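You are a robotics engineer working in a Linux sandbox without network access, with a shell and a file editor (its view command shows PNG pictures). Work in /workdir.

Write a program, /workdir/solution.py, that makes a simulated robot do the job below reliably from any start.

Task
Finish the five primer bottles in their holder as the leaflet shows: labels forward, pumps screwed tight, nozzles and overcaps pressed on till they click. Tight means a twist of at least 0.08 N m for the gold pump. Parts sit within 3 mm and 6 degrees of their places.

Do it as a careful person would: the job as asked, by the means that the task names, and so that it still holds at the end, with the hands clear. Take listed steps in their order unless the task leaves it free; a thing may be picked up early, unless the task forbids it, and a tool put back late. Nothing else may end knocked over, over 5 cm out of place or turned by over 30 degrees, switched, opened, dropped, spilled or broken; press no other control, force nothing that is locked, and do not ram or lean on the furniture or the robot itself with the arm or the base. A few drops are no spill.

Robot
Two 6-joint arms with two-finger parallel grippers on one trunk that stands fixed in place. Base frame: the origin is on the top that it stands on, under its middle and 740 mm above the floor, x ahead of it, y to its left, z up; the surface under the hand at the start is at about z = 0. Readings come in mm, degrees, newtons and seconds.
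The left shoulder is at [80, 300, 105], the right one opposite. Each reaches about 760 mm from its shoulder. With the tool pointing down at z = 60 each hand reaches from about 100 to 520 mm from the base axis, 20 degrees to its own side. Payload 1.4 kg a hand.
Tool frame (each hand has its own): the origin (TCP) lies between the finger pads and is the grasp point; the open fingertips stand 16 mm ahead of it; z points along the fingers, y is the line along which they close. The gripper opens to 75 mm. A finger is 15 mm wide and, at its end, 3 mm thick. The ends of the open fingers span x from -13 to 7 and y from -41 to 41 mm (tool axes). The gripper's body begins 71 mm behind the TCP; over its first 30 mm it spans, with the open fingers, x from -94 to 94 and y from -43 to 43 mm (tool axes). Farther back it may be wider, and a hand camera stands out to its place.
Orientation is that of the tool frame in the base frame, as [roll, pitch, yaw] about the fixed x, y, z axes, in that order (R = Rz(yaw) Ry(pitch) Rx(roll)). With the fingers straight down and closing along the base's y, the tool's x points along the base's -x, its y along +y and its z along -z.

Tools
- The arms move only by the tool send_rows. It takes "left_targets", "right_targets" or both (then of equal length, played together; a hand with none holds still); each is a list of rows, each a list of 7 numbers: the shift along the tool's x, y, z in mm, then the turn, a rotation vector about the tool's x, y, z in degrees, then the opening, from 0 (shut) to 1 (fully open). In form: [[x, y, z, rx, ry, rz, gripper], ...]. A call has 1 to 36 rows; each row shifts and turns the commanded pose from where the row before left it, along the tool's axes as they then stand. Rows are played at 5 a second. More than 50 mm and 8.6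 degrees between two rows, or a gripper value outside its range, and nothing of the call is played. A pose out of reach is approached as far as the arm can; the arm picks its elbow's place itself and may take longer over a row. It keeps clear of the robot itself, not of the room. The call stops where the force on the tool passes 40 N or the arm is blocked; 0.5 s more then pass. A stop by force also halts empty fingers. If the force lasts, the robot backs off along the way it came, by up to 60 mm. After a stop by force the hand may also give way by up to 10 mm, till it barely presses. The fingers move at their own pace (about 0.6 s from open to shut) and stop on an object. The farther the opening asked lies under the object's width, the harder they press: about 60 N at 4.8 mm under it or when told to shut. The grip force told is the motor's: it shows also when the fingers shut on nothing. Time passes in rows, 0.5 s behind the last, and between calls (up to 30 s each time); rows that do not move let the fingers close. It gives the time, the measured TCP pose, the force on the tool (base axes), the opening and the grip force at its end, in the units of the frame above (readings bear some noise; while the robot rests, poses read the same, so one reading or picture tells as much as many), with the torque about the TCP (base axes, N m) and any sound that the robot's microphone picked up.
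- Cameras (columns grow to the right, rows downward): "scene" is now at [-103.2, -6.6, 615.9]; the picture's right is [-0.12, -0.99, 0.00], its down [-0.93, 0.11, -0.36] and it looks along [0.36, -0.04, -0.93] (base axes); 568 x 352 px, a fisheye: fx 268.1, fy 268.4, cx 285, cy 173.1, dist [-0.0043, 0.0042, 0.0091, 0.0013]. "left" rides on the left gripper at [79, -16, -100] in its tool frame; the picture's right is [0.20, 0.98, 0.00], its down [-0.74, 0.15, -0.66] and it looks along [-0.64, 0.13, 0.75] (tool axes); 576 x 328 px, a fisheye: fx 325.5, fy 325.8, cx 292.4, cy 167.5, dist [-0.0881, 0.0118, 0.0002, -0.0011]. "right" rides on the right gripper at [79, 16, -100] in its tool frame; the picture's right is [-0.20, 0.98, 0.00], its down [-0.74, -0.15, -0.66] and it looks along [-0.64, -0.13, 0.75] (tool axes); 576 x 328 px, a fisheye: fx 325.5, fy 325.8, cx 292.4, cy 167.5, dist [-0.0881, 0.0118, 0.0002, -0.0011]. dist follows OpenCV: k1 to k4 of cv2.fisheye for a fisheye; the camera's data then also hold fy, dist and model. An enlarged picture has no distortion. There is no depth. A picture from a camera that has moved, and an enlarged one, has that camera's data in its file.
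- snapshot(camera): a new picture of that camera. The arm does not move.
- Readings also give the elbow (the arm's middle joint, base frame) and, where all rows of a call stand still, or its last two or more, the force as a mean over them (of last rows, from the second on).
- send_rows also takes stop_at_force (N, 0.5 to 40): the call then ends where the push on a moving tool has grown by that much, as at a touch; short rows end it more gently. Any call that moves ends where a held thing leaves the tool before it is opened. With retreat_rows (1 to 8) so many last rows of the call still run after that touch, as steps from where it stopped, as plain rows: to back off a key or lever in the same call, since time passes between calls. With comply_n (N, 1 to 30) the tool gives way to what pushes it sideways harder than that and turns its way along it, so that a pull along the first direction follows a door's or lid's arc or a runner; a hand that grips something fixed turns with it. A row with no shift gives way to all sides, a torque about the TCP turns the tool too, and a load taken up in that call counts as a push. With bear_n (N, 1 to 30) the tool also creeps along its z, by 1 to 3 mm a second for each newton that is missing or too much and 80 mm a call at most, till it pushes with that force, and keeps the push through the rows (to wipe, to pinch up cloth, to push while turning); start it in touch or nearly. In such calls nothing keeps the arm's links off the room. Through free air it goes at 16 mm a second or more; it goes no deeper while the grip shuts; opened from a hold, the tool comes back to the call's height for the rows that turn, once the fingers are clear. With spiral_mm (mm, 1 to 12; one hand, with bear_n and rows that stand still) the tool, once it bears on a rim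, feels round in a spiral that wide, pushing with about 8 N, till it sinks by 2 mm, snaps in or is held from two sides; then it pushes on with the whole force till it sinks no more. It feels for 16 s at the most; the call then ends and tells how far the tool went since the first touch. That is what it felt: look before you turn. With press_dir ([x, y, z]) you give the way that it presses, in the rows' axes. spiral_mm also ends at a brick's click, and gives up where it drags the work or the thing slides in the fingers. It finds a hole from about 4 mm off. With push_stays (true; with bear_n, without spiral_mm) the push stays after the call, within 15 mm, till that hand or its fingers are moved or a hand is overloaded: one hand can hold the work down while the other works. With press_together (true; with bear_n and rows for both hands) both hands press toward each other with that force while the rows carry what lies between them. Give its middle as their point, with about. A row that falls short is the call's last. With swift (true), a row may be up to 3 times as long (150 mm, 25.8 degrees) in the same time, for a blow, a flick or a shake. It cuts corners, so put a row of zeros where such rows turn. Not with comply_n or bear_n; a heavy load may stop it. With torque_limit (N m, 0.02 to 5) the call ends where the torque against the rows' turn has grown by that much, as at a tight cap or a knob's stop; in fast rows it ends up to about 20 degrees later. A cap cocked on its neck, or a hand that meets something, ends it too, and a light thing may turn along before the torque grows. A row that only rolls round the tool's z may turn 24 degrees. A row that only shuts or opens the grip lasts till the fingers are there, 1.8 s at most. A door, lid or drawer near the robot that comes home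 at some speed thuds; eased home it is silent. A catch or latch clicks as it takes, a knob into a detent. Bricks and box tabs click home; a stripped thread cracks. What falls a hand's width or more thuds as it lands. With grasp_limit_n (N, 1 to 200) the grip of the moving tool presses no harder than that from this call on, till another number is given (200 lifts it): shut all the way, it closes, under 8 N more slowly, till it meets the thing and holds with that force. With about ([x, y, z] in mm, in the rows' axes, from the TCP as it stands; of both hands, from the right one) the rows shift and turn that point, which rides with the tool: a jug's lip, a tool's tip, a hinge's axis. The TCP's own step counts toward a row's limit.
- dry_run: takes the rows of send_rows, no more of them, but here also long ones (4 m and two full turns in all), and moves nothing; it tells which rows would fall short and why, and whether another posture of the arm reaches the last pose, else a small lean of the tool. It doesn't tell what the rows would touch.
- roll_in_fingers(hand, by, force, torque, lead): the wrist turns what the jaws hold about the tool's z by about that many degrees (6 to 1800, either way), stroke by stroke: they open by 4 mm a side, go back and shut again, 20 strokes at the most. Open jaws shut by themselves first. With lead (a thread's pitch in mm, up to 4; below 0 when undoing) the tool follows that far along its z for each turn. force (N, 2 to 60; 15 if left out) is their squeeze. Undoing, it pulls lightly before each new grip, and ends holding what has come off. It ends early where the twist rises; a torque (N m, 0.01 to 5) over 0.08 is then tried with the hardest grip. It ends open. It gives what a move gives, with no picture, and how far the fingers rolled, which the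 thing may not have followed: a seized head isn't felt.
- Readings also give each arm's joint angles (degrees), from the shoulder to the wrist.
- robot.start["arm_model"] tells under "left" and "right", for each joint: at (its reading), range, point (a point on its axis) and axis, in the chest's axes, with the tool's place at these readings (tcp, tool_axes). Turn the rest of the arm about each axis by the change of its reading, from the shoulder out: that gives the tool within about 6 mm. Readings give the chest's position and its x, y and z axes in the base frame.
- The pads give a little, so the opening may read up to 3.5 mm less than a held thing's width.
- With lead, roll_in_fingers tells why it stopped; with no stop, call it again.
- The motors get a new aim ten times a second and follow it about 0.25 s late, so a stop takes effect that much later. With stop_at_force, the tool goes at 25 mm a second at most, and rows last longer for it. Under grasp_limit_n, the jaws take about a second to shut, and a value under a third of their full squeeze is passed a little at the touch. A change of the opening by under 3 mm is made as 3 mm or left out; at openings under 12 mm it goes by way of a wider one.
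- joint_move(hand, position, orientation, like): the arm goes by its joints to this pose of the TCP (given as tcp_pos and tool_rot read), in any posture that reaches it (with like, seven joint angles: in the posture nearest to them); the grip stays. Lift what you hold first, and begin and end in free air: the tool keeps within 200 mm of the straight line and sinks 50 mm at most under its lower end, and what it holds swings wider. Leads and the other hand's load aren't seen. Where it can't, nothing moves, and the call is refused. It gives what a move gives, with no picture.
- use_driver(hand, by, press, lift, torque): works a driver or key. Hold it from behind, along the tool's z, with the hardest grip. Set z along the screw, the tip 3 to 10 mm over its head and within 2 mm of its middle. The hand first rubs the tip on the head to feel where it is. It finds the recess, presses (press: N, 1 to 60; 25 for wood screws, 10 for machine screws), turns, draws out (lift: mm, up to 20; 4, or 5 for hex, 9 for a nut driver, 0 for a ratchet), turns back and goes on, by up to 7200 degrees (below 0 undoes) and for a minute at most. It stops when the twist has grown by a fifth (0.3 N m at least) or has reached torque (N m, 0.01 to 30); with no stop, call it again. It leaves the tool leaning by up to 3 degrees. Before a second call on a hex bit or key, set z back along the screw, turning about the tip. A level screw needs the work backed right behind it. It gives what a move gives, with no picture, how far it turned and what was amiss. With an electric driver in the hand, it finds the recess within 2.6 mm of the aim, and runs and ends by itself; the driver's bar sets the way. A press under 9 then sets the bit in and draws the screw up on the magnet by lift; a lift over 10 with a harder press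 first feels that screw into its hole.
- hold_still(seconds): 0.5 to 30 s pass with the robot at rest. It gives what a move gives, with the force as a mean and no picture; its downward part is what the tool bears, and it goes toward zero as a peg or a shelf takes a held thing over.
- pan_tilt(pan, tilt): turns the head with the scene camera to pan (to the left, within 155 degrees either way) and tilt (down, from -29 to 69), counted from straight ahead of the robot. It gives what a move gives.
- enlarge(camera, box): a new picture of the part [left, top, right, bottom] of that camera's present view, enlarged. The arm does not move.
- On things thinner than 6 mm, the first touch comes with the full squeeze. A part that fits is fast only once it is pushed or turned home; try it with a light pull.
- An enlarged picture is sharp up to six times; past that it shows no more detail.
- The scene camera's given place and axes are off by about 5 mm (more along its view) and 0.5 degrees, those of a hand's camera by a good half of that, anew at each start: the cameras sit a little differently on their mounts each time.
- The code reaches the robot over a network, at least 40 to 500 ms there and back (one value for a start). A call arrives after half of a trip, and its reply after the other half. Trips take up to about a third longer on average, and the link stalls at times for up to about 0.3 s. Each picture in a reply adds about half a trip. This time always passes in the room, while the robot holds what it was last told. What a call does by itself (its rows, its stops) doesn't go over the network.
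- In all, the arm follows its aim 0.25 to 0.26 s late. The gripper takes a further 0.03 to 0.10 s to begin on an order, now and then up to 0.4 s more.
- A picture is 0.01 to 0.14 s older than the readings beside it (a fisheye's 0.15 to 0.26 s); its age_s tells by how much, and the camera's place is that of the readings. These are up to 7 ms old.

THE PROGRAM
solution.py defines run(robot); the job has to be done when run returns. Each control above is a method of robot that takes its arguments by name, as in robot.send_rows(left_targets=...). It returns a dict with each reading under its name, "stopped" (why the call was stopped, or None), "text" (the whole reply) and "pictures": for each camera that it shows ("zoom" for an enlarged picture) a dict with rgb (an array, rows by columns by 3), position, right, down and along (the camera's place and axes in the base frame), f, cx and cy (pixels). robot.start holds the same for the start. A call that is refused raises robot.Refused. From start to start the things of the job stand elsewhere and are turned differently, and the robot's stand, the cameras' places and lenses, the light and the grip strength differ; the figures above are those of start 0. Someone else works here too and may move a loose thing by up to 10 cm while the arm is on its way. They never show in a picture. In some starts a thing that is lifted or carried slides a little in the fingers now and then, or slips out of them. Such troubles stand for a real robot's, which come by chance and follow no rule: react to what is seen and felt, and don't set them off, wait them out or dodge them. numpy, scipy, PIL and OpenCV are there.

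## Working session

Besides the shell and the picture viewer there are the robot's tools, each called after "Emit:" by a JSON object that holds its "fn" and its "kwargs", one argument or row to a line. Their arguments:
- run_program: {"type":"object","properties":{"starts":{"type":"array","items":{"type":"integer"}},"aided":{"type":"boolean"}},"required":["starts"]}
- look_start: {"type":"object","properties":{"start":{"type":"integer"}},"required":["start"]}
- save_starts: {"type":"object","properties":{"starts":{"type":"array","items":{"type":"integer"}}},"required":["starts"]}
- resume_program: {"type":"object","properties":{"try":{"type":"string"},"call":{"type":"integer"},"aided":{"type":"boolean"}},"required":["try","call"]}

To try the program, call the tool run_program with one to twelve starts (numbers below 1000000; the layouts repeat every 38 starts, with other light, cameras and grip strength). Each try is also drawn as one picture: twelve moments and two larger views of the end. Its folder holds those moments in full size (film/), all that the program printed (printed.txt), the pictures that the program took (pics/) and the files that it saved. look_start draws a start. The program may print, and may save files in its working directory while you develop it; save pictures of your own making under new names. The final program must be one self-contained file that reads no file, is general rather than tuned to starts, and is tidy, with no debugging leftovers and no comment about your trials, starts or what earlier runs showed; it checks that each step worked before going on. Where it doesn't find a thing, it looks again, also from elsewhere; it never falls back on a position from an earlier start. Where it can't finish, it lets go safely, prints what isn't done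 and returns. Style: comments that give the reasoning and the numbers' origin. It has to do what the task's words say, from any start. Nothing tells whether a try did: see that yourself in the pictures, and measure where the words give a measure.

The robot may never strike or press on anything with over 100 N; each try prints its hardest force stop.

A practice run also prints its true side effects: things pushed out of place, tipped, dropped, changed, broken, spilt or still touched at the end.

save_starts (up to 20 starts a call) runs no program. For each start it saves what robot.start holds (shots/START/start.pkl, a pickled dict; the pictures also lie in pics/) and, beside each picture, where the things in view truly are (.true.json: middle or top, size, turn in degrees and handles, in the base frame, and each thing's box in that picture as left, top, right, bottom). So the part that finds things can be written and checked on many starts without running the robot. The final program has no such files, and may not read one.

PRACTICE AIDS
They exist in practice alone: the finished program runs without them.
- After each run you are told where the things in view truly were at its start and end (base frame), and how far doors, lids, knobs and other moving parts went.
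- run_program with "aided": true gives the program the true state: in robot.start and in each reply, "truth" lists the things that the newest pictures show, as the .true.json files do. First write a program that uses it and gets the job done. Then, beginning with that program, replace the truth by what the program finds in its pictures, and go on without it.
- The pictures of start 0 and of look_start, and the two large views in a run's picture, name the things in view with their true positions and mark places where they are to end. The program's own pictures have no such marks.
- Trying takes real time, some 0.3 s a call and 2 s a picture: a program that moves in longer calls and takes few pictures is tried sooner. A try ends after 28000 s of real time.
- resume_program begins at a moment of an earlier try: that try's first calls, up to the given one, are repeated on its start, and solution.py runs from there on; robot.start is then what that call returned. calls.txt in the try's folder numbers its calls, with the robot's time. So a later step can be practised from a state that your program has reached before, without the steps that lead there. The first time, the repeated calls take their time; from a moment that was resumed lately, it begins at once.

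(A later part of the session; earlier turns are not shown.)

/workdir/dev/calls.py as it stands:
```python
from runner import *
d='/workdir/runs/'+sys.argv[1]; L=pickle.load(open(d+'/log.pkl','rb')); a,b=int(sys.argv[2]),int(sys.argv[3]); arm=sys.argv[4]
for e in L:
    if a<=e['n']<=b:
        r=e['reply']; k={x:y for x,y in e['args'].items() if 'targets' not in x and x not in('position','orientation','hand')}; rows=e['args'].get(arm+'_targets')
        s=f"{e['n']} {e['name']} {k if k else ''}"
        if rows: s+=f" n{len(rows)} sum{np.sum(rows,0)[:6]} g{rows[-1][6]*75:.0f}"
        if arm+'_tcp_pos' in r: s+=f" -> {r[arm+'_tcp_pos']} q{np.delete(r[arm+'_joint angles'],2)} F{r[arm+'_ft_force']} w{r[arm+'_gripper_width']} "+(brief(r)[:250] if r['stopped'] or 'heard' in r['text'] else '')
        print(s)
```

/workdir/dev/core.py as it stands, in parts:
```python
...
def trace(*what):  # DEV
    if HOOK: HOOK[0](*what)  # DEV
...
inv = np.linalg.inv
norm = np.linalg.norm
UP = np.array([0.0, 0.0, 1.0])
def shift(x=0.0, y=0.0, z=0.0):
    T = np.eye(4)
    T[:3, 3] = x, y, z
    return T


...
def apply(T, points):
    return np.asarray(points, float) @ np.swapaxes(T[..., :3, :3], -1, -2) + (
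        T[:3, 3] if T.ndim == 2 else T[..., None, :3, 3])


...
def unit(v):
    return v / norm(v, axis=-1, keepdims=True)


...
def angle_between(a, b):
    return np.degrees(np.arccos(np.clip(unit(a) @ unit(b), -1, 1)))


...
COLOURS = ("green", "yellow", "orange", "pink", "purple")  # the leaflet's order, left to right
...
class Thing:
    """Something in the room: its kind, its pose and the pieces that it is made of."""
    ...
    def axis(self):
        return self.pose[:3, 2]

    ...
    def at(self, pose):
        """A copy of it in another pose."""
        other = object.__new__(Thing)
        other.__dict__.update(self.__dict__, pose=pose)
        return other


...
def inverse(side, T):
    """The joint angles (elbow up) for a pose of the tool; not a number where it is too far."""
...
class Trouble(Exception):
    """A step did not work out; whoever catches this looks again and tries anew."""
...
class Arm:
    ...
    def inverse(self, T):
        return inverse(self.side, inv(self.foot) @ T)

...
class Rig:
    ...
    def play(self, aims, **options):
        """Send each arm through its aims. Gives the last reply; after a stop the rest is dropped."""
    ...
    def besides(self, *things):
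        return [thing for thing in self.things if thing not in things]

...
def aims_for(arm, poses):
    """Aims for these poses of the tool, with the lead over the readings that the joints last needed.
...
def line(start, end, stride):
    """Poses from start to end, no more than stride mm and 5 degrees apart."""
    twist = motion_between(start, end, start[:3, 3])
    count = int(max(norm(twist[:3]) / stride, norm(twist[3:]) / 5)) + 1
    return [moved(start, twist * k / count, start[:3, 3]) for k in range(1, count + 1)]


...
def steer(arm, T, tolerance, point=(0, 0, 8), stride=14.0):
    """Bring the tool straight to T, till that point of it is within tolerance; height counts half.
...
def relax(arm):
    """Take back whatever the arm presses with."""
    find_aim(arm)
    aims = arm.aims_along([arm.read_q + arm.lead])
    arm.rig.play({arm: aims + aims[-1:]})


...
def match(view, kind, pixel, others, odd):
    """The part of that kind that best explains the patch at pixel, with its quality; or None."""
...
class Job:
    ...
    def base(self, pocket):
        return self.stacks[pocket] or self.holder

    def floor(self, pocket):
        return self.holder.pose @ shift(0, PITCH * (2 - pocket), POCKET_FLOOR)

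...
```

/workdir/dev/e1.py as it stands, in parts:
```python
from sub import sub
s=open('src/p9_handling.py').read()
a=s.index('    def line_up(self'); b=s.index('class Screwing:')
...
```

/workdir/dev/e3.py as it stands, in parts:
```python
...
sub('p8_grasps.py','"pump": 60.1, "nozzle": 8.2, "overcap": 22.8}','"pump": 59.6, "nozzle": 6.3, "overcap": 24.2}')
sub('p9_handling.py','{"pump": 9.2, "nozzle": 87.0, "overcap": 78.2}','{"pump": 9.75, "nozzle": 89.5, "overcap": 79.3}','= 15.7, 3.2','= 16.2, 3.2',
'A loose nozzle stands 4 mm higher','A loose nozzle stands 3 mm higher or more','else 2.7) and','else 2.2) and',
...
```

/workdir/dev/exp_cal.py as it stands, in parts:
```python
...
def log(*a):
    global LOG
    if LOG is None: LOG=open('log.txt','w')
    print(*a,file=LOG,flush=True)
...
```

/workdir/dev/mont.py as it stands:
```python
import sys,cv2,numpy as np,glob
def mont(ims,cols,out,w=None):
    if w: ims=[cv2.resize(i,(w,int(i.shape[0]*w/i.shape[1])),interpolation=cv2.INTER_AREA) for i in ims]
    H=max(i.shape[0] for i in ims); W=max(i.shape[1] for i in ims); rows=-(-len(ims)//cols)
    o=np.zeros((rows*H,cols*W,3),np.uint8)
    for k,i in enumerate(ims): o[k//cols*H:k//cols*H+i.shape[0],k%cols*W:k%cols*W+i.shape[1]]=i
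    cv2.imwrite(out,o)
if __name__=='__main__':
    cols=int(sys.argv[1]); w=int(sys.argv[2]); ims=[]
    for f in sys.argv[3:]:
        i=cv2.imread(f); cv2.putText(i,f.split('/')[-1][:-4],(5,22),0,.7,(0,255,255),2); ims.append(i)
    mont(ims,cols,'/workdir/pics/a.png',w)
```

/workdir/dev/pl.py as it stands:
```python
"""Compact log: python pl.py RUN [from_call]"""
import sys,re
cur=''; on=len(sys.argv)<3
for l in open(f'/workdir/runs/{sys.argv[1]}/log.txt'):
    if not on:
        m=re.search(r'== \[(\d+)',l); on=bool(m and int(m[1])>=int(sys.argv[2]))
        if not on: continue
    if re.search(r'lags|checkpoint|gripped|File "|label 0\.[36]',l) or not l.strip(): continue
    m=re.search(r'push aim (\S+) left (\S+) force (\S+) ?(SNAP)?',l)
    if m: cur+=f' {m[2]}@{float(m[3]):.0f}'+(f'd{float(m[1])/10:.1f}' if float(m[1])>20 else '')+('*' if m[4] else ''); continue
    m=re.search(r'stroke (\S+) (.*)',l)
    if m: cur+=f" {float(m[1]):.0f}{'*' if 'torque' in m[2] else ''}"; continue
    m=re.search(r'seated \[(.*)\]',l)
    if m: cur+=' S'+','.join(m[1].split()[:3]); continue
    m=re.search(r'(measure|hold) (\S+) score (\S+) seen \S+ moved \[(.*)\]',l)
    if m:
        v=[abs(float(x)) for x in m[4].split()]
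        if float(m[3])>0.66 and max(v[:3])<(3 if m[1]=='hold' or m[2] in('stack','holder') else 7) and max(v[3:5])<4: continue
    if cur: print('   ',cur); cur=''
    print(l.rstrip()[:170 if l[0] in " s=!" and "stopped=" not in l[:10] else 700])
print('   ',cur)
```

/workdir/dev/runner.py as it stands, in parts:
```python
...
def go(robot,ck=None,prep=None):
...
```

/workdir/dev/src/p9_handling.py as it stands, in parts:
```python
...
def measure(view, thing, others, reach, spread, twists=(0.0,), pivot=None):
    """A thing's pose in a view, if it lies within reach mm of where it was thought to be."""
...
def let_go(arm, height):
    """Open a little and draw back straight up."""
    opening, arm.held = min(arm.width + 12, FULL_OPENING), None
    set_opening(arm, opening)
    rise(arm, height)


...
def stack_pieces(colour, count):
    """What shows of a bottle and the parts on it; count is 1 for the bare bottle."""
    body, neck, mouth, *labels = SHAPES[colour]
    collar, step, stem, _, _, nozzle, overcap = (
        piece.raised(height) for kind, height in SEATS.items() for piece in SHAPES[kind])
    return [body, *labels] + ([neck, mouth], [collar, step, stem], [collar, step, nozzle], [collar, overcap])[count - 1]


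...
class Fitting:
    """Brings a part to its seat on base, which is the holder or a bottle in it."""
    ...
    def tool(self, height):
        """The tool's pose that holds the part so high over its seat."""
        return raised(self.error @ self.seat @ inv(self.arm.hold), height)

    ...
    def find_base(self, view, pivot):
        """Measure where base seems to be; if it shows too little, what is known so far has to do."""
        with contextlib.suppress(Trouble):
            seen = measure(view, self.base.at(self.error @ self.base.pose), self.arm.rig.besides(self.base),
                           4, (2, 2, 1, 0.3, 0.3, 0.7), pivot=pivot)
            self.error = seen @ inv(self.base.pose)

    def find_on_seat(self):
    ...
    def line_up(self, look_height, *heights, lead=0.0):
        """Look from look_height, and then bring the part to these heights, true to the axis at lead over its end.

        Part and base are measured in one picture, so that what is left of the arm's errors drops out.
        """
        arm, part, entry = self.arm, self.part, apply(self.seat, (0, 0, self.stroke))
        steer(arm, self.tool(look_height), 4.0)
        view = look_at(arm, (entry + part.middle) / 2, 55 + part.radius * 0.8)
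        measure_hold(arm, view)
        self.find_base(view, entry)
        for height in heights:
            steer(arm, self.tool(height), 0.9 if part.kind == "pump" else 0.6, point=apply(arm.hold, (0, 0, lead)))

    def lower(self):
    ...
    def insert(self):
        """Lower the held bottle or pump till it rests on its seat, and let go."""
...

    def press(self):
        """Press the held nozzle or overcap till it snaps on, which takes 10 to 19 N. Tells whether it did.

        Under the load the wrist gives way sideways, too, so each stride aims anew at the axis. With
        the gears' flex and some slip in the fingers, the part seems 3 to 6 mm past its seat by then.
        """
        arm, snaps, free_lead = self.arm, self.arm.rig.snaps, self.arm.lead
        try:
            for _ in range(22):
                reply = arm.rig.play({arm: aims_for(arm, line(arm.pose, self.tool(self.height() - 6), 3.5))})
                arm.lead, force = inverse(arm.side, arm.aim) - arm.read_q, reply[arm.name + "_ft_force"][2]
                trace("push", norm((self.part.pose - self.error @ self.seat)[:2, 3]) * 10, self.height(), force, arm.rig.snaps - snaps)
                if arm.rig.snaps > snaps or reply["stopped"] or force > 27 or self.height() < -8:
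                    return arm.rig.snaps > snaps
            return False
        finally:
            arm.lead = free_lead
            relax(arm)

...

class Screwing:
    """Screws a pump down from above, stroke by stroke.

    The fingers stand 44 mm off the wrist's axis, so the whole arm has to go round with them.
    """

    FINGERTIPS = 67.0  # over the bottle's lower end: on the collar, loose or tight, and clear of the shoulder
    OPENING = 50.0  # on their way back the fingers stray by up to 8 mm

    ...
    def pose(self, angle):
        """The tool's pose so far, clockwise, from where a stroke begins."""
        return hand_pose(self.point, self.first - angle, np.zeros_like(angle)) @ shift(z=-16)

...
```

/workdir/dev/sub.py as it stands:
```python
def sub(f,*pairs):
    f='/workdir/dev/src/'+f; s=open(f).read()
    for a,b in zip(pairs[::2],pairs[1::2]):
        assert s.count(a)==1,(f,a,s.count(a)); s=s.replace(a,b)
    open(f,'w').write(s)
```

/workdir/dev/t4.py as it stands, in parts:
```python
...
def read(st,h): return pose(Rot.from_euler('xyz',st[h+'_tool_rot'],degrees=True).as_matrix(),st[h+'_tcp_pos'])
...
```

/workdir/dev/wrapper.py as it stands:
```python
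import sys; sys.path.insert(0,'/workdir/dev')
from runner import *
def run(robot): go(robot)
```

View /workdir/pics/a.png

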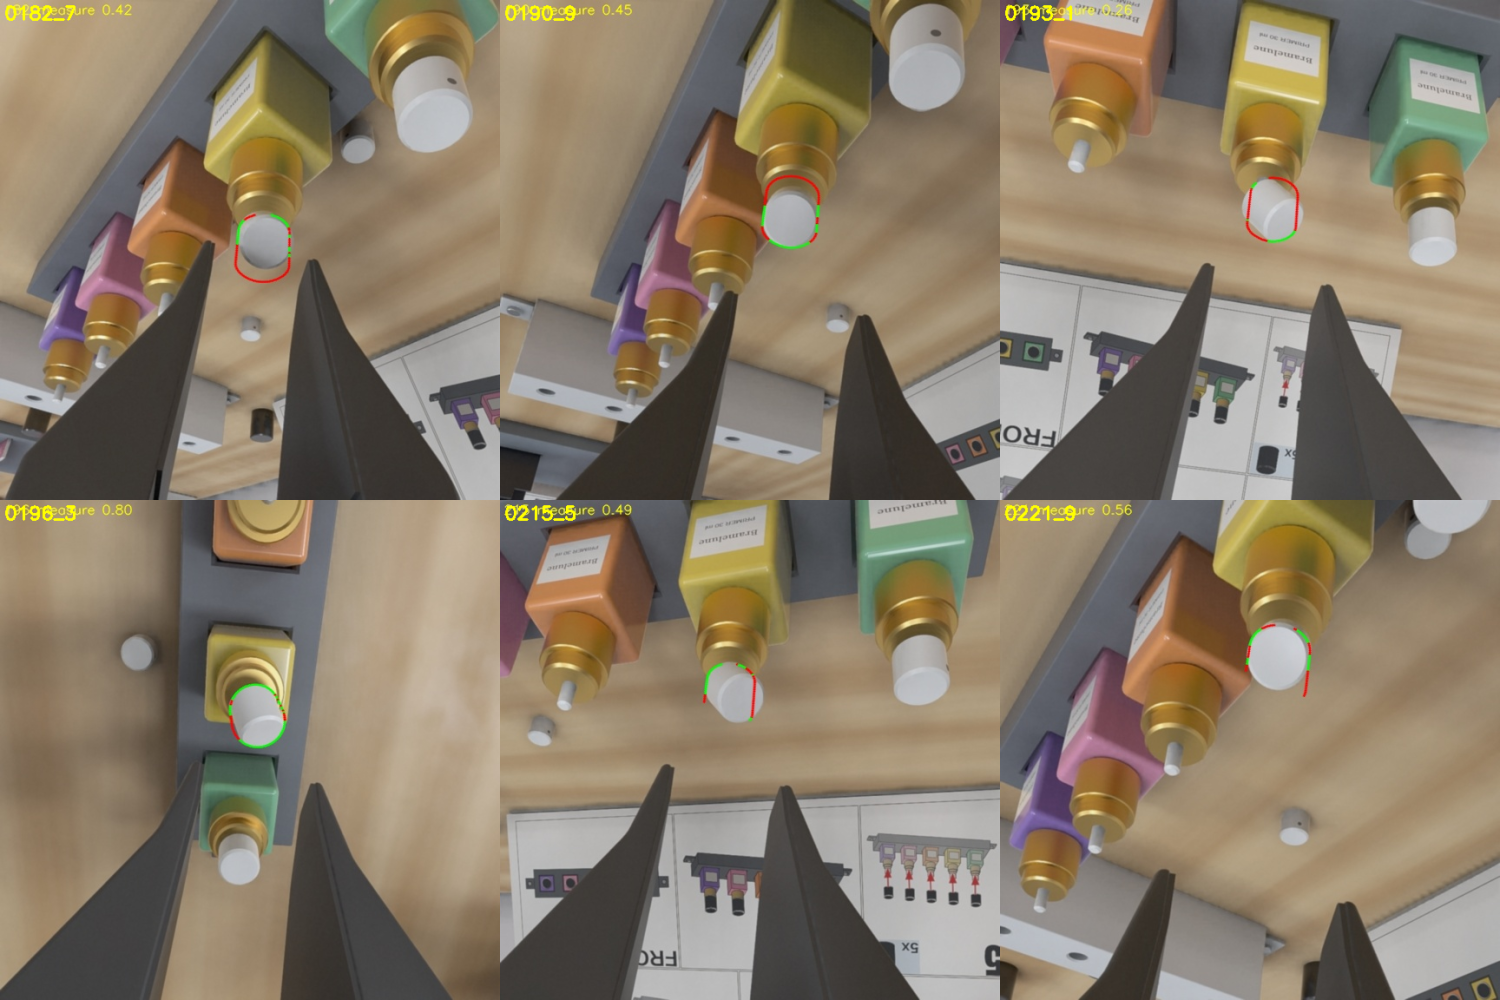

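```bash
cd /workdir/dev; cat > e6.py <<'E'
from sub import sub
s=open('src/p9_handling.py').read()
a=s.index('    def press(self'); b=s.index('class Screwing:')
new='''    def press(self, wary=False):
        """Press the held nozzle or overcap till it snaps on, which takes 10 to 19 N. Tells whether it did.

        Under the load the wrist gives way sideways, too, so each stride aims anew at the axis. With the
        gears' flex, the part seems 2 mm over its seat at 10 N, and 3 to 6 mm past it when it snaps. One
        that rests on a rim stays 2.7 mm higher, and would tip from 14 N on; wary stops before that.
        """
        arm, snaps, free_lead = self.arm, self.arm.rig.snaps, self.arm.lead
        try:
            for _ in range(25):
                reply = arm.rig.play({arm: aims_for(arm, line(arm.pose, self.tool(self.height() - 4.5), 3.0))})
                arm.lead, force = inverse(arm.side, arm.aim) - arm.read_q, reply[arm.name + "_ft_force"][2]
                trace("push", norm((self.part.pose - self.error @ self.seat)[:2, 3]) * 10, self.height(), force, arm.rig.snaps - snaps)
                most = 10 if wary and self.height() > 2.8 else 26
                if arm.rig.snaps > snaps or reply["stopped"] or force > most or self.height() < -8:
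                    break
            return arm.rig.snaps > snaps
        finally:
            arm.lead = free_lead
            relax(arm)

    def press_on(self):
        """Press the held nozzle or overcap on, and let go. Tells whether it snapped.

        One that has entered takes the bottle along as it rises. So it is let go unless it is known
        not to have entered: because it has tipped in the fingers, or the bottle has stayed down.
        """
        self.line_up(self.stroke + 13, self.stroke + 4, 7.5)  # either one meets the pump 6.3 mm over its seat
        missed = False
        try:
            for _ in range(4):
                if self.press(wary=True):
                    return True
                if not self.line_up(14, 10, 7.5):
                    return self.press()
            missed = True
            raise Trouble(f"the {self.part.kind} does not find its way on")
        finally:
            if not missed and angle_between(self.part.axis, UP) < 15:
                let_go(self.arm, 25)


'''
s=s[:a]+new+s[b:]
open('src/p9_handling.py','w').write(s)
sub('p9_handling.py','''        """Measure where base seems to be; if it shows too little, what is known so far has to do."""
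        with contextlib.suppress(Trouble):
            seen = measure(view, self.base.at(self.error @ self.base.pose), self.arm.rig.besides(self.base),
                           4, (2, 2, 1, 0.3, 0.3, 0.7), pivot=pivot)
            self.error = seen @ inv(self.base.pose)
''','''        """Measure where base seems to be. Tells whether it is seen there; if not, what is known so far has to do."""
        try:
            seen = measure(view, self.base.at(self.error @ self.base.pose), self.arm.rig.besides(self.base),
                           4, (2, 2, 1, 0.3, 0.3, 0.7), pivot=pivot)
        except Trouble:
            return False
        self.error = seen @ inv(self.base.pose)
        return True
''','''        Part and base are measured in one picture, so that what is left of the arm's errors drops out.
''','''        Part and base are measured in one picture, so that what is left of the arm's errors drops out.
        Tells whether base was seen in its place.
''','''        self.find_base(view, entry)
        for height in heights:
            steer(arm, self.tool(height), 0.9 if part.kind == "pump" else 0.6, point=apply(arm.hold, (0, 0, lead)))
''','''        found = self.find_base(view, entry)
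        for height in heights:
            steer(arm, self.tool(height), 0.9 if part.kind == "pump" else 0.6, point=apply(arm.hold, (0, 0, lead)))
        return found
''')
E
python e6.py; python build.py
cat > /workdir/solution.py <<'E'
import sys; sys.path.insert(0,'/workdir/dev')
from runner import *
OFFS=[(3.5,0),(2,0),(-3.5,0),(0,3.5),(0,-2),(4,0),(0,4),(0,0),(-4,0),(0,0)]
def prep(job):
    core.MOST_STEPS=10
    job.stacks=[Thing('stack',job.floor(k),stack_pieces(COLOURS[k],2)) for k in range(5)]
    job.rig.things=[t for t in job.rig.things if t.kind!='stack']+job.stacks
    p0=core.Fitting.press
    def press(self,wary=False):
        arm=self.arm
        if not getattr(self,'once',0) and OFFS and wary:
            self.once=1; dx,dy=OFFS.pop(0); y=unit(arm.pose[:3,1]*(1,1,0)); x=np.cross(y,UP); x=x*np.sign(x@((arm.pose@arm.mount)[:3,3]-self.part.middle))
            e0=self.error; log('OFFSET',dx,dy); self.error=shift(*(dx*x+dy*y))@self.error
            steer(arm,self.tool(7.5),0.6,point=apply(arm.hold,(0,0,0)))
            r=p0(self,wary); self.error=e0; log('first press',r); return r
        r=p0(self,wary); log('press',wary,r); return r
    core.Fitting.press=press
def run(robot): go(robot,ck='/workdir/runs/039_start8/ck818.pkl',prep=prep)
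E
```

```text
(no output)
```

Emit:
{"fn": "resume_program", "kwargs": {
  "try": "039_start8",
  "call": 818
}}

```text
start 8: the program ran to its end; ended at 1834 s after 521 calls; force stops 0; side effects: none; picture: runs/043_start8/film.png
truly, at the start (base frame, mm): green primer bottle middle [71.0, 151.0, 38.0], turned 23.0 degrees; yellow primer bottle middle [372.0, 282.0, 38.0], turned -65.0 degrees; orange primer bottle middle [273.0, 428.0, 38.0], turned 16.0 degrees; pink primer bottle middle [478.0, 380.0, 38.0], turned 30.0 degrees; purple primer bottle middle [481.0, 271.0, 38.0], turned -155.0 degrees; gold pump middle [529.0, -347.0, 12.0], turned 166.0 degrees; white nozzle middle [396.0, 219.0, 7.0], turned 134.0 degrees; round overcap middle [298.0, -260.0, 15.0], turned 94.0 degrees; gold pump middle [414.0, 105.0, 12.0], turned -136.0 degrees; round overcap middle [362.0, -377.0, 15.0], turned 5.0 degrees; gold pump middle [552.0, -298.0, 12.0], turned 17.0 degrees; white nozzle middle [354.0, 110.0, 7.0], turned -94.0 degrees; round overcap middle [548.0, -196.0, 15.0], turned 168.0 degrees; gold pump middle [349.0, -28.0, 13.0], turned 124.0 degrees; white nozzle middle [422.0, -58.0, 7.0], turned -164.0 degrees; round overcap middle [476.0, -229.0, 15.0], turned 175.0 degrees
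truly, at the end (base frame, mm): green primer bottle middle [301.0, 170.0, 44.0], turned 90.0 degrees; yellow primer bottle middle [302.0, 110.0, 44.0], turned -90.0 degrees; orange primer bottle middle [302.0, 51.0, 44.0], turned -90.0 degrees; pink primer bottle middle [301.0, -10.0, 44.0], turned -90.0 degrees; purple primer bottle middle [302.0, -70.0, 44.0], turned 90.0 degrees; gold pump middle [301.0, -10.0, 60.0], turned -180.0 degrees; round overcap middle [302.0, 51.0, 101.0], turned 97.0 degrees; gold pump middle [302.0, 51.0, 60.0], turned -178.0 degrees; round overcap middle [302.0, -70.0, 101.0], turned 39.0 degrees; round overcap middle [301.0, 170.0, 101.0], turned 160.0 degrees; gold pump middle [302.0, -70.0, 60.0], turned 179.0 degrees; round overcap middle [153.0, -5.0, 15.0], turned -106.0 degrees; gold pump middle [302.0, 110.0, 60.0], turned -140.0 degrees; round overcap middle [301.0, -10.0, 101.0], turned -5.0 degrees; side panel middle [266.0, -510.0, 38.0], turned -90.0 degrees
Not done: the yellow bottle has no overcap.
```

```bash
cd /workdir/dev; python pl.py 043_start8
```

```text
stock [837 1290s 36r] ['nozzle(208,250,7|0)1.00', 'nozzle(392,222,7|0)1.00', 'nozzle(350,113,7|0)1.00', 'nozzle(100,51,7|0)1.00', 'nozzle(419,-54,7|0)0.99', 'overcap(546,
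== [839 1294s 39r] nozzle(208,250,7|0) l slant8 bank0 w16 s11.3 -> 0 [2, 2, 2, 2, 2]
OFFSET 3.5 0
     6.4@3 4.5@4d2.4 4.0@7d2.2 3.4@8 2.3@11 -1.6@11*
first press True
     S0.1,0.1,0.
== [878 1336s 90r] nozzle(392,222,7|0) l slant15 bank0 w16 s11.3 -> 1 [3, 2, 2, 2, 2]
OFFSET 2 0
     5.8@-0 5.2@7 4.9@5 4.8@9 4.5@10 4.3@13
first press False
     5.1@4 4.1@6 3.5@6 3.3@7 2.1@7 1.1@11 0.2@13 -3.2@13*
press True True
     S0.2,-0.1,-0.5
== [932 1392s 164r] nozzle(350,113,7|0) l slant0 bank0 w16 s11.2 -> 2 [3, 3, 2, 2, 2]
  [115] measure nozzle score 0.64 seen 1.00 moved [-0.  -0.1 -0.1 -0.  -0.  -1. ]
OFFSET -3.5 0
     5.3@3 5.1@4 4.5@4 4.4@6 3.9@11
first press False
     4.0@0 3.7@4 3.4@7 2.7@5 2.3@8 1.0@10 -0.1@13 -3.6@14*
press True True
  [163] measure stack score 0.63 seen 0.42 moved [ 0.5  0.2  0.5 -0.   0.  -0.1]
     S0.2,0.2,-0.7
== [983 1446s 237r] nozzle(100,51,7|0) l slant15 bank0 w16 s11.2 -> 3 [3, 3, 3, 2, 2]
OFFSET 0 3.5
     5.1@2 4.7@3 4.3@4 4.3@5 4.2@8 3.4@6 3.3@13
first press False
     7.2@0 4.8@0 4.2@5 3.4@4 3.1@6 2.3@6 1.2@9 0.6@11 0.1@10 -0.6@13 -1.3@12 -4.5@13*
press True True
  [229] measure stack score 0.62 seen 0.40 moved [ 0.7  0.1  0.1 -0.   0.  -0.1]
     S-0.1,0.,-0.1
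== [1049 1518s 328r] nozzle(419,-54,7|0) l slant23 bank0 w16 s11.3 -> 4 [3, 3, 3, 3, 2]
OFFSET 0 -2
     6.4@3 4.9@2 4.8@6 4.3@5 3.8@7 3.6@10 3.1@9 1.7@10 1.3@11 0.9@11 -0.0@14 -3.0@16*
first press True
     S0.2,-0.1,-0.2
== [1089 1561s 375r] overcap(546,-192,15|0) r slant37 bank0 w25 s11.0 -> 0 [3, 3, 3, 3, 3]
OFFSET 4 0
     2.8@3 0.8@2d2.1 0.4@2d2.2 0.4@2 -0.0@2 -0.4@5d2.4 -0.8@4d2.5 -1.1@4d2.4 -1.2@6d2.6 -1.3@7d2.7 -1.7@5d2.7 -2.0@7d2.7 -2.2@9d2.6 -2.4@7d2.4 -3.2@11d2.1*
first press True
     S0.2,0.2,-0.2
== [1137 1614s 457r] overcap(296,-257,15|0) r slant30 bank0 w25 s11.4 -> 2 [4, 3, 3, 3, 3]
OFFSET 0 4
     6.5@1 6.0@4d2.1 5.9@2 5.8@5 5.1@6 4.7@6 4.4@9 4.2@7d2.4 4.2@12d2.6
first press False
     4.2@2 0.6@4 0.0@4 -0.3@2 -1.2@5 -1.3@8 -1.7@10 -2.7@10*
press True True
     S0.2,0.2,-0.3
== [1203 1683s 558r] overcap(403,-260,15|0) r slant15 bank0 w25 s11.4 -> 3 [4, 3, 4, 3, 3]
OFFSET 0 0
     4.5@-2 2.9@1d2.1 -0.7@1 -1.5@6 -1.6@6 -2.1@9 -2.3@6 -3.1@10*
first press True
     S0.1,-0.8,-0.6
== [1245 1732s 627r] overcap(360,-373,15|0) r slant30 bank0 w25 s11.4 -> 4 [4, 3, 4, 4, 3]
OFFSET -4 0
     6.9@3 6.7@5 6.4@6 5.6@9 5.6@11
first press False
     5.0@2 1.7@0 0.5@6 -0.3@5 -0.3@6 -0.6@7 -1.8@10*
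press True True
     S-0.1,0.1,-0.
== [1300 1794s 719r] overcap(473,-224,15|0) r slant0 bank0 w25 s8.0 -> overcap(150,-0,15|0) [4, 3, 4, 4, 4]
  [492] hold overcap score 0.97 seen 0.45 moved [-3.9  0.3 -0.7  0.3 -3.3 -0.5]
    
```

```bash
cd /workdir/dev; python - <<'E'
from sub import sub
sub('p9_handling.py','for _ in range(25):','for _ in range(30):')
E
python build.py; cp wrapper.py /workdir/solution.py
```

```text
(no output)
```

Emit:
{"fn": "run_program", "kwargs": {
  "starts": [13,14,15,16]
}}

```text
start 13: the program ran to its end; ended at 1778 s after 1242 calls; force stops 0; side effects: none; picture: runs/044_start13/film.png
truly, at the start (base frame, mm): green primer bottle middle [371.0, 32.0, 38.0], turned 163.0 degrees; yellow primer bottle middle [252.0, 156.0, 38.0], turned 176.0 degrees; orange primer bottle middle [298.0, 329.0, 38.0], turned 63.0 degrees; pink primer bottle middle [467.0, 141.0, 38.0], turned -140.0 degrees; purple primer bottle middle [297.0, 215.0, 38.0], turned -51.0 degrees; gold pump middle [162.0, -22.0, 12.0], turned -172.0 degrees; white nozzle middle [376.0, -76.0, 7.0], turned 123.0 degrees; round overcap middle [354.0, -409.0, 15.0], turned 52.0 degrees; gold pump middle [505.0, 28.0, 12.0], turned -31.0 degrees; white nozzle middle [431.0, 25.0, 7.0], turned 34.0 degrees; round overcap middle [222.0, -25.0, 15.0], turned 78.0 degrees; gold pump middle [433.0, -81.0, 12.0], turned -141.0 degrees; white nozzle middle [200.0, 113.0, 7.0], turned -134.0 degrees; round overcap middle [249.0, -330.0, 15.0], turned 36.0 degrees; gold pump middle [397.0, -440.0, 12.0], turned 173.0 degrees; white nozzle middle [332.0, -325.0, 7.0], turned 97.0 degrees
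truly, at the end (base frame, mm): green primer bottle middle [301.0, 120.0, 44.0], turned 90.0 degrees; yellow primer bottle middle [301.0, 60.0, 44.0], turned 90.0 degrees; orange primer bottle middle [301.0, 0.0, 44.0], turned -89.0 degrees; pink primer bottle middle [301.0, -59.0, 44.0], turned 90.0 degrees; purple primer bottle middle [302.0, -120.0, 44.0], turned -90.0 degrees; round overcap middle [302.0, -120.0, 101.0], turned 123.0 degrees; gold pump middle [301.0, 120.0, 60.0], turned 167.0 degrees; white nozzle middle [301.0, 60.0, 103.0], turned 31.0 degrees; round overcap middle [301.0, 120.0, 101.0], turned 47.0 degrees; gold pump middle [301.0, 0.0, 60.0], turned -157.0 degrees; round overcap middle [301.0, 0.0, 101.0], turned 168.0 degrees; gold pump middle [302.0, -120.0, 60.0], turned 98.0 degrees; round overcap middle [301.0, -59.0, 101.0], turned 123.0 degrees; gold pump middle [301.0, -59.0, 60.0], turned -180.0 degrees; round overcap middle [301.0, 60.0, 101.0], turned 29.0 degrees
Looking again, as send_rows was refused: row 1 steps farther than a row can; nothing moved.
Looking again, as the pump cannot be brought there as it is held.
All five bottles are finished.

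start 14: the program ran to its end; ended at 2267 s after 1198 calls; force stops 0; side effects: none; picture: runs/044_start14/film.png
truly, at the start (base frame, mm): green primer bottle middle [491.0, -104.0, 38.0], turned -79.0 degrees; yellow primer bottle middle [437.0, -163.0, 38.0], turned -165.0 degrees; orange primer bottle middle [469.0, 101.0, 38.0], turned 24.0 degrees; pink primer bottle middle [355.0, -91.0, 38.0], turned 80.0 degrees; purple primer bottle middle [215.0, 8.0, 38.0], turned -130.0 degrees; gold pump middle [427.0, -402.0, 12.0], turned 115.0 degrees; white nozzle middle [248.0, 159.0, 7.0], turned -119.0 degrees; round overcap middle [261.0, -424.0, 15.0], turned -13.0 degrees; gold pump middle [348.0, -231.0, 12.0], turned -175.0 degrees; white nozzle middle [407.0, 49.0, 7.0], turned 140.0 degrees; round overcap middle [213.0, -288.0, 15.0], turned 120.0 degrees; gold pump middle [567.0, -421.0, 12.0], turned 33.0 degrees; white nozzle middle [360.0, 186.0, 7.0], turned -163.0 degrees; round overcap middle [442.0, -224.0, 15.0], turned -159.0 degrees; gold pump middle [500.0, -479.0, 13.0], turned 180.0 degrees; white nozzle middle [496.0, -182.0, 7.0], turned -81.0 degrees
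truly, at the end (base frame, mm): green primer bottle middle [302.0, 21.0, 44.0], turned -90.0 degrees; yellow primer bottle middle [301.0, -40.0, 44.0], turned -90.0 degrees; orange primer bottle middle [301.0, -99.0, 44.0], turned 90.0 degrees; pink primer bottle middle [301.0, -159.0, 44.0], turned 90.0 degrees; purple primer bottle middle [302.0, -220.0, 44.0], turned -90.0 degrees; gold pump middle [301.0, -99.0, 60.0], turned -170.0 degrees; white nozzle middle [301.0, -40.0, 103.0], turned -119.0 degrees; round overcap middle [302.0, -220.0, 101.0], turned 92.0 degrees; white nozzle middle [301.0, -100.0, 103.0], turned 139.0 degrees; round overcap middle [301.0, -99.0, 101.0], turned -161.0 degrees; gold pump middle [301.0, -159.0, 60.0], turned 147.0 degrees; white nozzle middle [301.0, 21.0, 103.0], turned -167.0 degrees; round overcap middle [301.0, -40.0, 101.0], turned -54.0 degrees; gold pump middle [302.0, -220.0, 60.0], turned 148.0 degrees; round overcap middle [302.0, 21.0, 101.0], turned 67.0 degrees; gold pump middle [302.0, 21.0, 60.0], turned -179.0 degrees
Looking again, as no nozzle can be taken.
All five bottles are finished.

start 15: the program ran to its end; ended at 2438 s after 1266 calls; force stops 0; side effects: none; picture: runs/044_start15/film.png
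truly, at the start (base frame, mm): green primer bottle middle [109.0, -104.0, 38.0], turned 76.0 degrees; yellow primer bottle middle [465.0, -118.0, 38.0], turned -176.0 degrees; orange primer bottle middle [281.0, 75.0, 38.0], turned 129.0 degrees; pink primer bottle middle [168.0, -64.0, 38.0], turned 149.0 degrees; purple primer bottle middle [378.0, 122.0, 38.0], turned 133.0 degrees; white nozzle middle [363.0, -10.0, 7.0], turned -35.0 degrees; round overcap middle [357.0, -274.0, 15.0], turned 98.0 degrees; gold pump middle [193.0, -336.0, 12.0], turned -61.0 degrees; white nozzle middle [380.0, -330.0, 7.0], turned -110.0 degrees; round overcap middle [156.0, -201.0, 15.0], turned 162.0 degrees; gold pump middle [244.0, -391.0, 12.0], turned -118.0 degrees; white nozzle middle [499.0, -249.0, 7.0], turned -95.0 degrees; round overcap middle [173.0, -515.0, 15.0], turned -76.0 degrees; gold pump middle [182.0, -246.0, 12.0], turned 132.0 degrees; round overcap middle [456.0, -298.0, 15.0], turned 124.0 degrees; gold pump middle [390.0, -166.0, 12.0], turned 163.0 degrees
truly, at the end (base frame, mm): green primer bottle middle [301.0, -79.0, 44.0], turned -90.0 degrees; yellow primer bottle middle [302.0, -139.0, 44.0], turned -90.0 degrees; orange primer bottle middle [301.0, -199.0, 44.0], turned 90.0 degrees; pink primer bottle middle [301.0, -260.0, 44.0], turned -90.0 degrees; purple primer bottle middle [301.0, -321.0, 44.0], turned 90.0 degrees; gold pump middle [301.0, -321.0, 60.0], turned -87.0 degrees; white nozzle middle [301.0, -79.0, 103.0], turned -109.0 degrees; round overcap middle [301.0, -199.0, 101.0], turned 123.0 degrees; gold pump middle [301.0, -199.0, 60.0], turned -102.0 degrees; round overcap middle [301.0, -79.0, 101.0], turned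 90.0 degrees; round overcap middle [301.0, -321.0, 101.0], turned -36.0 degrees; gold pump middle [301.0, -260.0, 60.0], turned 93.0 degrees; round overcap middle [301.0, -260.0, 101.0], turned 176.0 degrees; gold pump middle [302.0, -139.0, 60.0], turned 175.0 degrees; round overcap middle [302.0, -139.0, 101.0], turned -138.0 degrees
Looking again, as no pump can be taken.
Looking again, as the nozzle did not snap on.
All five bottles are finished.

start 16: the program ran to its end; ended at 1828 s after 1112 calls; force stops 0; side effects: none; picture: runs/044_start16/film.png
truly, at the start (base frame, mm): green primer bottle middle [314.0, 420.0, 38.0], turned 95.0 degrees; yellow primer bottle middle [256.0, 434.0, 38.0], turned -180.0 degrees; orange primer bottle middle [397.0, 552.0, 38.0], turned -91.0 degrees; pink primer bottle middle [330.0, 582.0, 38.0], turned 102.0 degrees; purple primer bottle middle [166.0, 480.0, 38.0], turned 154.0 degrees; gold pump middle [463.0, 196.0, 12.0], turned -26.0 degrees; round overcap middle [83.0, 10.0, 15.0], turned 176.0 degrees; gold pump middle [250.0, 212.0, 12.0], turned 174.0 degrees; round overcap middle [374.0, 203.0, 15.0], turned -132.0 degrees; gold pump middle [404.0, 119.0, 12.0], turned -99.0 degrees; white nozzle middle [411.0, 61.0, 7.0], turned -160.0 degrees; round overcap middle [523.0, -151.0, 15.0], turned -110.0 degrees; gold pump middle [360.0, -125.0, 12.0], turned -33.0 degrees; white nozzle middle [365.0, 260.0, 7.0], turned -168.0 degrees; round overcap middle [481.0, 51.0, 15.0], turned 91.0 degrees; gold pump middle [359.0, -83.0, 12.0], turned 86.0 degrees
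truly, at the end (base frame, mm): green primer bottle middle [301.0, 320.0, 44.0], turned 91.0 degrees; yellow primer bottle middle [302.0, 260.0, 44.0], turned 90.0 degrees; orange primer bottle middle [301.0, 200.0, 44.0], turned 90.0 degrees; pink primer bottle middle [301.0, 140.0, 44.0], turned -89.0 degrees; purple primer bottle middle [301.0, 80.0, 44.0], turned 91.0 degrees; gold pump middle [302.0, 260.0, 60.0], turned -161.0 degrees; round overcap middle [301.0, 200.0, 101.0], turned 16.0 degrees; gold pump middle [301.0, 320.0, 60.0], turned 147.0 degrees; round overcap middle [301.0, 320.0, 101.0], turned -109.0 degrees; gold pump middle [301.0, 200.0, 60.0], turned -158.0 degrees; white nozzle middle [301.0, 200.0, 103.0], turned -146.0 degrees; round overcap middle [301.0, 80.0, 101.0], turned -104.0 degrees; gold pump middle [301.0, 80.0, 60.0], turned 156.0 degrees; white nozzle middle [301.0, 320.0, 103.0], turned -166.0 degrees; round overcap middle [302.0, 260.0, 101.0], turned 98.0 degrees; gold pump middle [301.0, 140.0, 60.0], turned -150.0 degrees
Looking again, as the overcap did not snap on.
All five bottles are finished.
```

```bash
cd /workdir/dev; cat > sm.py <<'E'
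"""Only the moves and the oddities: python sm.py RUN..."""
import sys,re,subprocess
for run in sys.argv[1:]:
    print('####',run)
    T=subprocess.run(['python','pl.py',run],capture_output=True,text=True).stdout
    for blk in T.split('== [')[1:]:
        L=blk.rstrip().split('\n'); body=' '.join(L[1:]); h=L[0]; m=re.match(r'(\d+) (\d+)s \d+r\] (\S+) (\w) slant(\d+) bank(\d+) w(\d+) s(\S+) -> (\S+)',h)
        pushes=len(re.findall('@',body)); odd=any(l.startswith(('!!','  [')) for l in L[1:]) or pushes>(4 if not re.match('nozzle|overcap',m[3]) else 14) or float(m[8])<6
        if odd: print('=='+h[:h.rfind('[')]); print('\n'.join(l[:230] for l in L[1:] if not l.startswith('stock')))
        else: print(f'{m[1]}:{m[3][:3]}{m[4]}>{m[9][:3]}',end=' ')
    print()
E
python sm.py 044_start13 044_start14 044_start15 044_start16
```

```text
#### 044_start13
134:grer>0 159:yell>1 183:oral>2 211:pinl>3 246:purl>4 294:pumr>0 366:pumr>1 ==437 666s 644r] pump(430,-78,12|90) l slant22 bank0 w25 s8.4 -> pump(150,-60,12|90) 
  [451] hold pump score 0.95 seen 0.60 moved [-4.4 -0.1 -1.5 -0.   0.2  0.1]
==464 704s 674r] pump(150,-59,12|90) r slant23 bank0 w25 s11.3 -> 2 
     7.3@1 -1.6@4 190 190 190
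!! [518 801s 752r] send_rows was refused: row 1 steps farther than a row can; nothing moved | stopped=None
     179* 12*
==578 889s 824r] pump(480,-275,12|90) r slant12 bank12 w25 s5.6 -> pump(150,-60,12|90) 

605:puml>3 ==685 1071s 974r] pump(396,-436,12|90) r slant0 bank0 w4 s8.3 -> pump(450,-45,12|90) 
  [686] measure pump score 0.03 seen 0.53 moved [13.8  4.   0.   0.  -0.  -7. ]
689:pumr>pum ==715 1125s 1021r] pump(450,-45,12|90) l slant30 bank0 w25 s11.4 -> 4 
!! [729 1139s 1031r] the pump cannot be brought there as it is held | stopped=None 1.96 times; it has an f, cx and cy of its own
==773 1203s 1088r] pump(149,-61,12|90) l slant45 bank0 w25 s9.1 -> 4 
  [788] measure stack score 0.61 seen 0.21 moved [ 0.4 -0.4  0.1  0.   0.2 -0.1]
     7.6@1 -1.8@-0 189 189 189 159* 11*
845:nozr>0 887:nozr>1 928:nozr>2 964:nozr>3 1003:nozr>4 1036:over>0 ==1075 1587s 1444r] overcap(594,-251,15|0) r slant45 bank0 w25 s8.5 -> 1 
  [1090] hold overcap score 0.98 seen 0.63 moved [-1.6 -0.2  3.1 -0.1  3.4  0.7]
     5.8@1 2.6@1 0.7@2 0.2@3d2.3 -0.1@3d2.8 -0.9@3 -1.0@5d2.5 -1.4@7d2.5 -1.8@7d2.6 -2.0@8d3.1 -2.2@6d2.9 -3.2@6d2.4* S0.1,0.2,-0.2
1122:over>2 1158:over>3 1193:over>4 
#### 044_start14
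143:grer>0 177:yelr>1 206:oral>2 241:pinr>3 ==268 505s 479r] purple(216,9,38|0) r slant8 bank0 w34 s11.7 -> 4 
     17.2@1 7.6@1 0.5@4 S-0.2,-0.6,0.2
  [317] label 0.52096415
319:pumr>2 380:pumr>pum 403:pumr>0 ==480 947s 808r] pump(347,-230,12|90) r slant25 bank12 w4 s5.6 -> pump(150,0,12|90) 

503:puml>1 574:pumr>pum ==601 1210s 999r] pump(150,0,12|90) l slant23 bank0 w25 s10.7 -> 3 
  [614] hold pump score 0.96 seen 0.75 moved [ 5.  -0.1  0.8 -0.1 -3.8  1.1]
     4.9@1 -0.9@3 189 189 189 160* 11*
670:pumr>pum ==698 1426s 1159r] pump(150,60,12|90) l slant22 bank0 w25 s11.3 -> 4 
  [721] measure stack score 0.79 seen 0.52 moved [ 3.   0.1  0.5 -0.1 -0.  -0.2]
     8.6@1 -1.0@0 189 189 189 161* 5*
==770 1589s 1284r] nozzle(360,188,7|0) r slant38 bank0 w16 s11.1 -> 0 
     7.2@4d2.1 6.4@4 6.1@5 5.8@2 6.1@8 5.8@8 5.3@8d2.3 5.4@12d3.1 5.8@3 5.7@3 5.6@4d2.6 5.7@6d2.9 5.3@6d3.0 5.1@6d2.7 4.7@9d2.6 4.3@10d2.6 2.8@9d2.1 2.4@11 1.8@11 1.5@14 -2.0@13* S0.2,0.1,0.1
824:nozr>1 864:nozr>2 ==896 1782s 1456r] nozzle(89,-69,7|0) r slant0 bank0 w16 s11.2 -> 3 
     5.4@1 3.9@4 3.1@7 2.6@7 1.2@9 0.5@12 -3.0@12* S0.3,0.1,-0.6
!! [926 1827s 1494r] no nozzle can be taken | stopped=None 1.60 times; it has an f, cx and cy of its own
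  [934] measure nozzle score 0.11 seen 0.37 moved [ -0.1   0.1 -13.6   0.6   0.4  -0. ]
  [937] measure nozzle score 0.05 seen 0.93 moved [ 0.   0.   2.5  0.   0.1 -0. ]
  [940] measure nozzle score 0.15 seen 0.91 moved [ 0.3  0.5 -4.8  1.  -0.5  0.2]
963:nozr>4 997:over>0 1033:over>1 1073:over>2 1116:over>3 ==1147 2192s 1876r] overcap(261,-423,15|0) r slant15 bank0 w25 s11.6 -> 4 
     4.5@0 1.1@3 -1.5@4 -1.4@8 -2.0@7 -2.9@11* S-0.1,-0.6,-0.5
  [1198] label 0.49134567

#### 044_start15
==145 297s 331r] pump(242,-388,12|90) r slant32 bank24 w4 s7.6 -> pump(180,90,12|90) 
  [146] measure pump score 0.00 seen 0.00 moved [ 0.  0.  0. -0. -0.  0.]
165:grer>0 188:yelr>1 217:orar>2 248:pinr>3 ==276 538s 518r] purple(375,124,38|0) r slant23 bank0 w34 s10.9 -> 4 
     14.9@1 6.4@1 0.2@6 S-0.3,0.4,1.3
  [319] label 0.53471005
  [322] label 0.5369555
324:pumr>0 399:puml>1 ==470 938s 820r] pump(191,-333,12|90) r slant25 bank24 w4 s5.9 -> pump(225,90,12|90) 

492:puml>2 ==556 1134s 971r] pump(179,-243,12|90) r slant36 bank36 w5 s3.8 -> pump(150,0,12|90) 
  [557] measure nozzle score 0.00 seen 0.00 moved [ 0.  0.  0. -0.  0.  0.]
==579 1176s 1005r] pump(149,0,12|90) l slant30 bank0 w25 s11.0 -> 3 
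     5.6@1 -1.2@1 189 189 189 164* 16*
!! [646 1327s 1136r] no pump can be taken | stopped=None
  [654] measure pump score 0.08 seen 0.48 moved [ 0.2  0.1 10.2  0.3  0.7 -0.1]
  [657] measure pump score 0.10 seen 0.47 moved [ 0.1 -0.2  3.2 -0.2  0.3 -0.1]
  [660] measure pump score 0.09 seen 0.47 moved [ 0.1 -0.   0.6  0.1  0.1  0. ]
727:pumr>pum 747:pumr>4 812:nozr>0 846:nozr>1 ==880 1808s 1538r] nozzle(178,-291,7|0) r slant15 bank0 w16 s8.8 -> 2 
  [897] measure stack score 0.65 seen 0.44 moved [ 1.3  1.   1.   0.1 -0.3  0.4]
     5.0@4 4.6@4 3.9@8 3.2@7d2.4 2.4@7d2.5 1.6@10d2.3 0.7@12d2.4 -2.9@14*
  [918] measure stack score 0.55 seen 0.42 moved [ 0.2 -1.4  0.4 -0.1 -0.1 -0.4]
     S1.,-0.2,2.9
!! [918 1863s 1591r] the nozzle did not snap on | stopped=None 1.79 times; it has an f, cx and cy of its own
     -0.1@4 -0.4@9d2.2 -0.4@10d2.2 -0.6@12d2.1 -0.7@14d2.2 -1.1@14 -3.3@16 -3.4@20d2.3 -3.8@20d2.9 -4.1@23d3.0 -5.7@24d2.2 -6.4@27d2.8 S0.2,0.,-0.2
1014:nozr>3 1044:nozr>4 1080:over>0 1116:over>1 1151:over>2 1183:over>3 ==1219 2373s 2197r] overcap(170,-512,15|0) r slant15 bank0 w25 s11.6 -> 4 
     4.4@0 0.3@1 -0.1@5 -0.4@9 -1.6@10* S0.4,-0.4,-0.3
  [1263] label 0.50297177
  [1266] label 0.47790343

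#### 044_start16
118:grel>0 144:yell>1 176:oral>2 203:pinl>3 ==231 379s 409r] purple(166,479,38|0) l slant0 bank0 w34 s11.6 -> 4 
     19.4@3 19.3@9 18.5@15 15.0@0 7.6@1 -0.2@2 S-0.7,0.4,0.4
  [277] label 0.47823596
  [280] label 0.53708506
291:puml>1 364:pumr>4 432:puml>pum 452:puml>0 518:puml>pum 542:puml>2 609:pumr>pum 636:puml>3 707:nozl>0 737:nozl>1 766:nozl>2 799:nozl>3 830:nozl>4 866:ovel>0 897:ovel>1 ==927 1586s 1382r] overcap(84,9,15|0) l slant23 bank0 w25 s9.4 -> 2 
     3.4@1 1.1@2 1.4@6d2.8 0.8@9d2.8 0.3@7d2.9 -0.6@9d2.4*
  [961] measure stack score 0.61 seen 0.22 moved [ 0.4  0.   0.1  0.  -0.  -0.7]
  [961] measure overcap score 0.74 seen 1.00 moved [ 0.4  0.1 -3.4  2.2 -5.9 -0.3]
     S-2.5,0.1,-3.5
!! [961 1632s 1430r] the overcap did not snap on | stopped=None 2.19 times; it has an f, cx and cy of its own
     -0.2@5 -0.7@7 -1.0@8 -1.3@11 -1.7@15 -1.9@16 -2.4@20 -3.7@23 -5.3@24 -6.1@26 S-0.4,0.1,0.5
1014:ovel>3 ==1049 1754s 1530r] overcap(523,-149,15|0) r slant22 bank0 w25 s11.5 -> 4 
     2.5@1 0.4@2 0.0@0 -0.0@2 -0.6@2 -1.3@5 -1.8@4 -2.0@9 -2.9@8* S0.7,0.4,-0.8
  [1100] label 0.5300702
  [1103] label 0.55348504
```

```bash
cd /workdir/dev; A=/workdir/runs/044_start15/dbg; B=/workdir/runs/044_start16/dbg; python mont.py 3 480 $A/0897_* $A/0918_* $B/0961_*; python calls.py 044_start13 724 731 left | cut -c1-420 | head -12
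```

```text
724 send_rows  n2 sum[-1.  -0.2 -1.  -0.1 -0.   0.1] g36 -> [449.0, -29.9, 25.5] q[ 35.   46.9  62.7  54.1  61.3 -57.7] F[0.4, 0.4, -0.1] w35.9 
725 send_rows  n2 sum[-0.7  0.4 -1.7 -0.1 -0.3 -0.1] g36 -> [448.8, -29.6, 25.1] q[ 34.9  46.6  63.4  53.5  61.  -57.6] F[6.5, -3.3, 0.7] w35.9 
726 send_rows  n2 sum[-0.9  0.8 -2.1  0.  -0.1 -0.1] g36 -> [449.6, -30.2, 29.6] q[ 34.9  46.6  62.3  54.4  61.  -57.6] F[-2.0, 0.6, -0.9] w35.9 
727 send_rows {'grasp_limit_n': 30.0} n2 sum[-0.  0.  0. -0. -0.  0.] g0 -> [449.4, -30.1, 29.7] q[ 34.9  46.6  62.3  54.5  61.  -57.6] F[0.7, -0.8, 0.6] w23.7 
728 send_rows  n5 sum[-15.8  -0.9 -25.6   0.1   0.   -0. ] g0 -> [449.4, -29.2, 56.9] q[ 34.8  46.4  56.5  60.8  61.  -57.7] F[-4.2, 2.3, -1.6] w23.7 
729 enlarge {'camera': 'left', 'box': [160, 42, 413, 295]}
730 send_rows  n2 sum[ 0.8  0.1  2.6 -0.   0.1 -0.1] g0 -> [449.7, -30.0, 58.0] q[ 34.8  46.3  56.3  60.8  61.  -57.7] F[4.0, -2.9, 0.4] w23.7 
731 send_rows  n10 sum[-43.5  -1.8 -70.5  -1.5  -1.2   0.9] g0 -> [448.5, -27.8, 134.8] q[ 34.6  49.2  33.7  79.3  60.6 -57.8] F[-6.4, 3.4, -4.2] w23.7 
```

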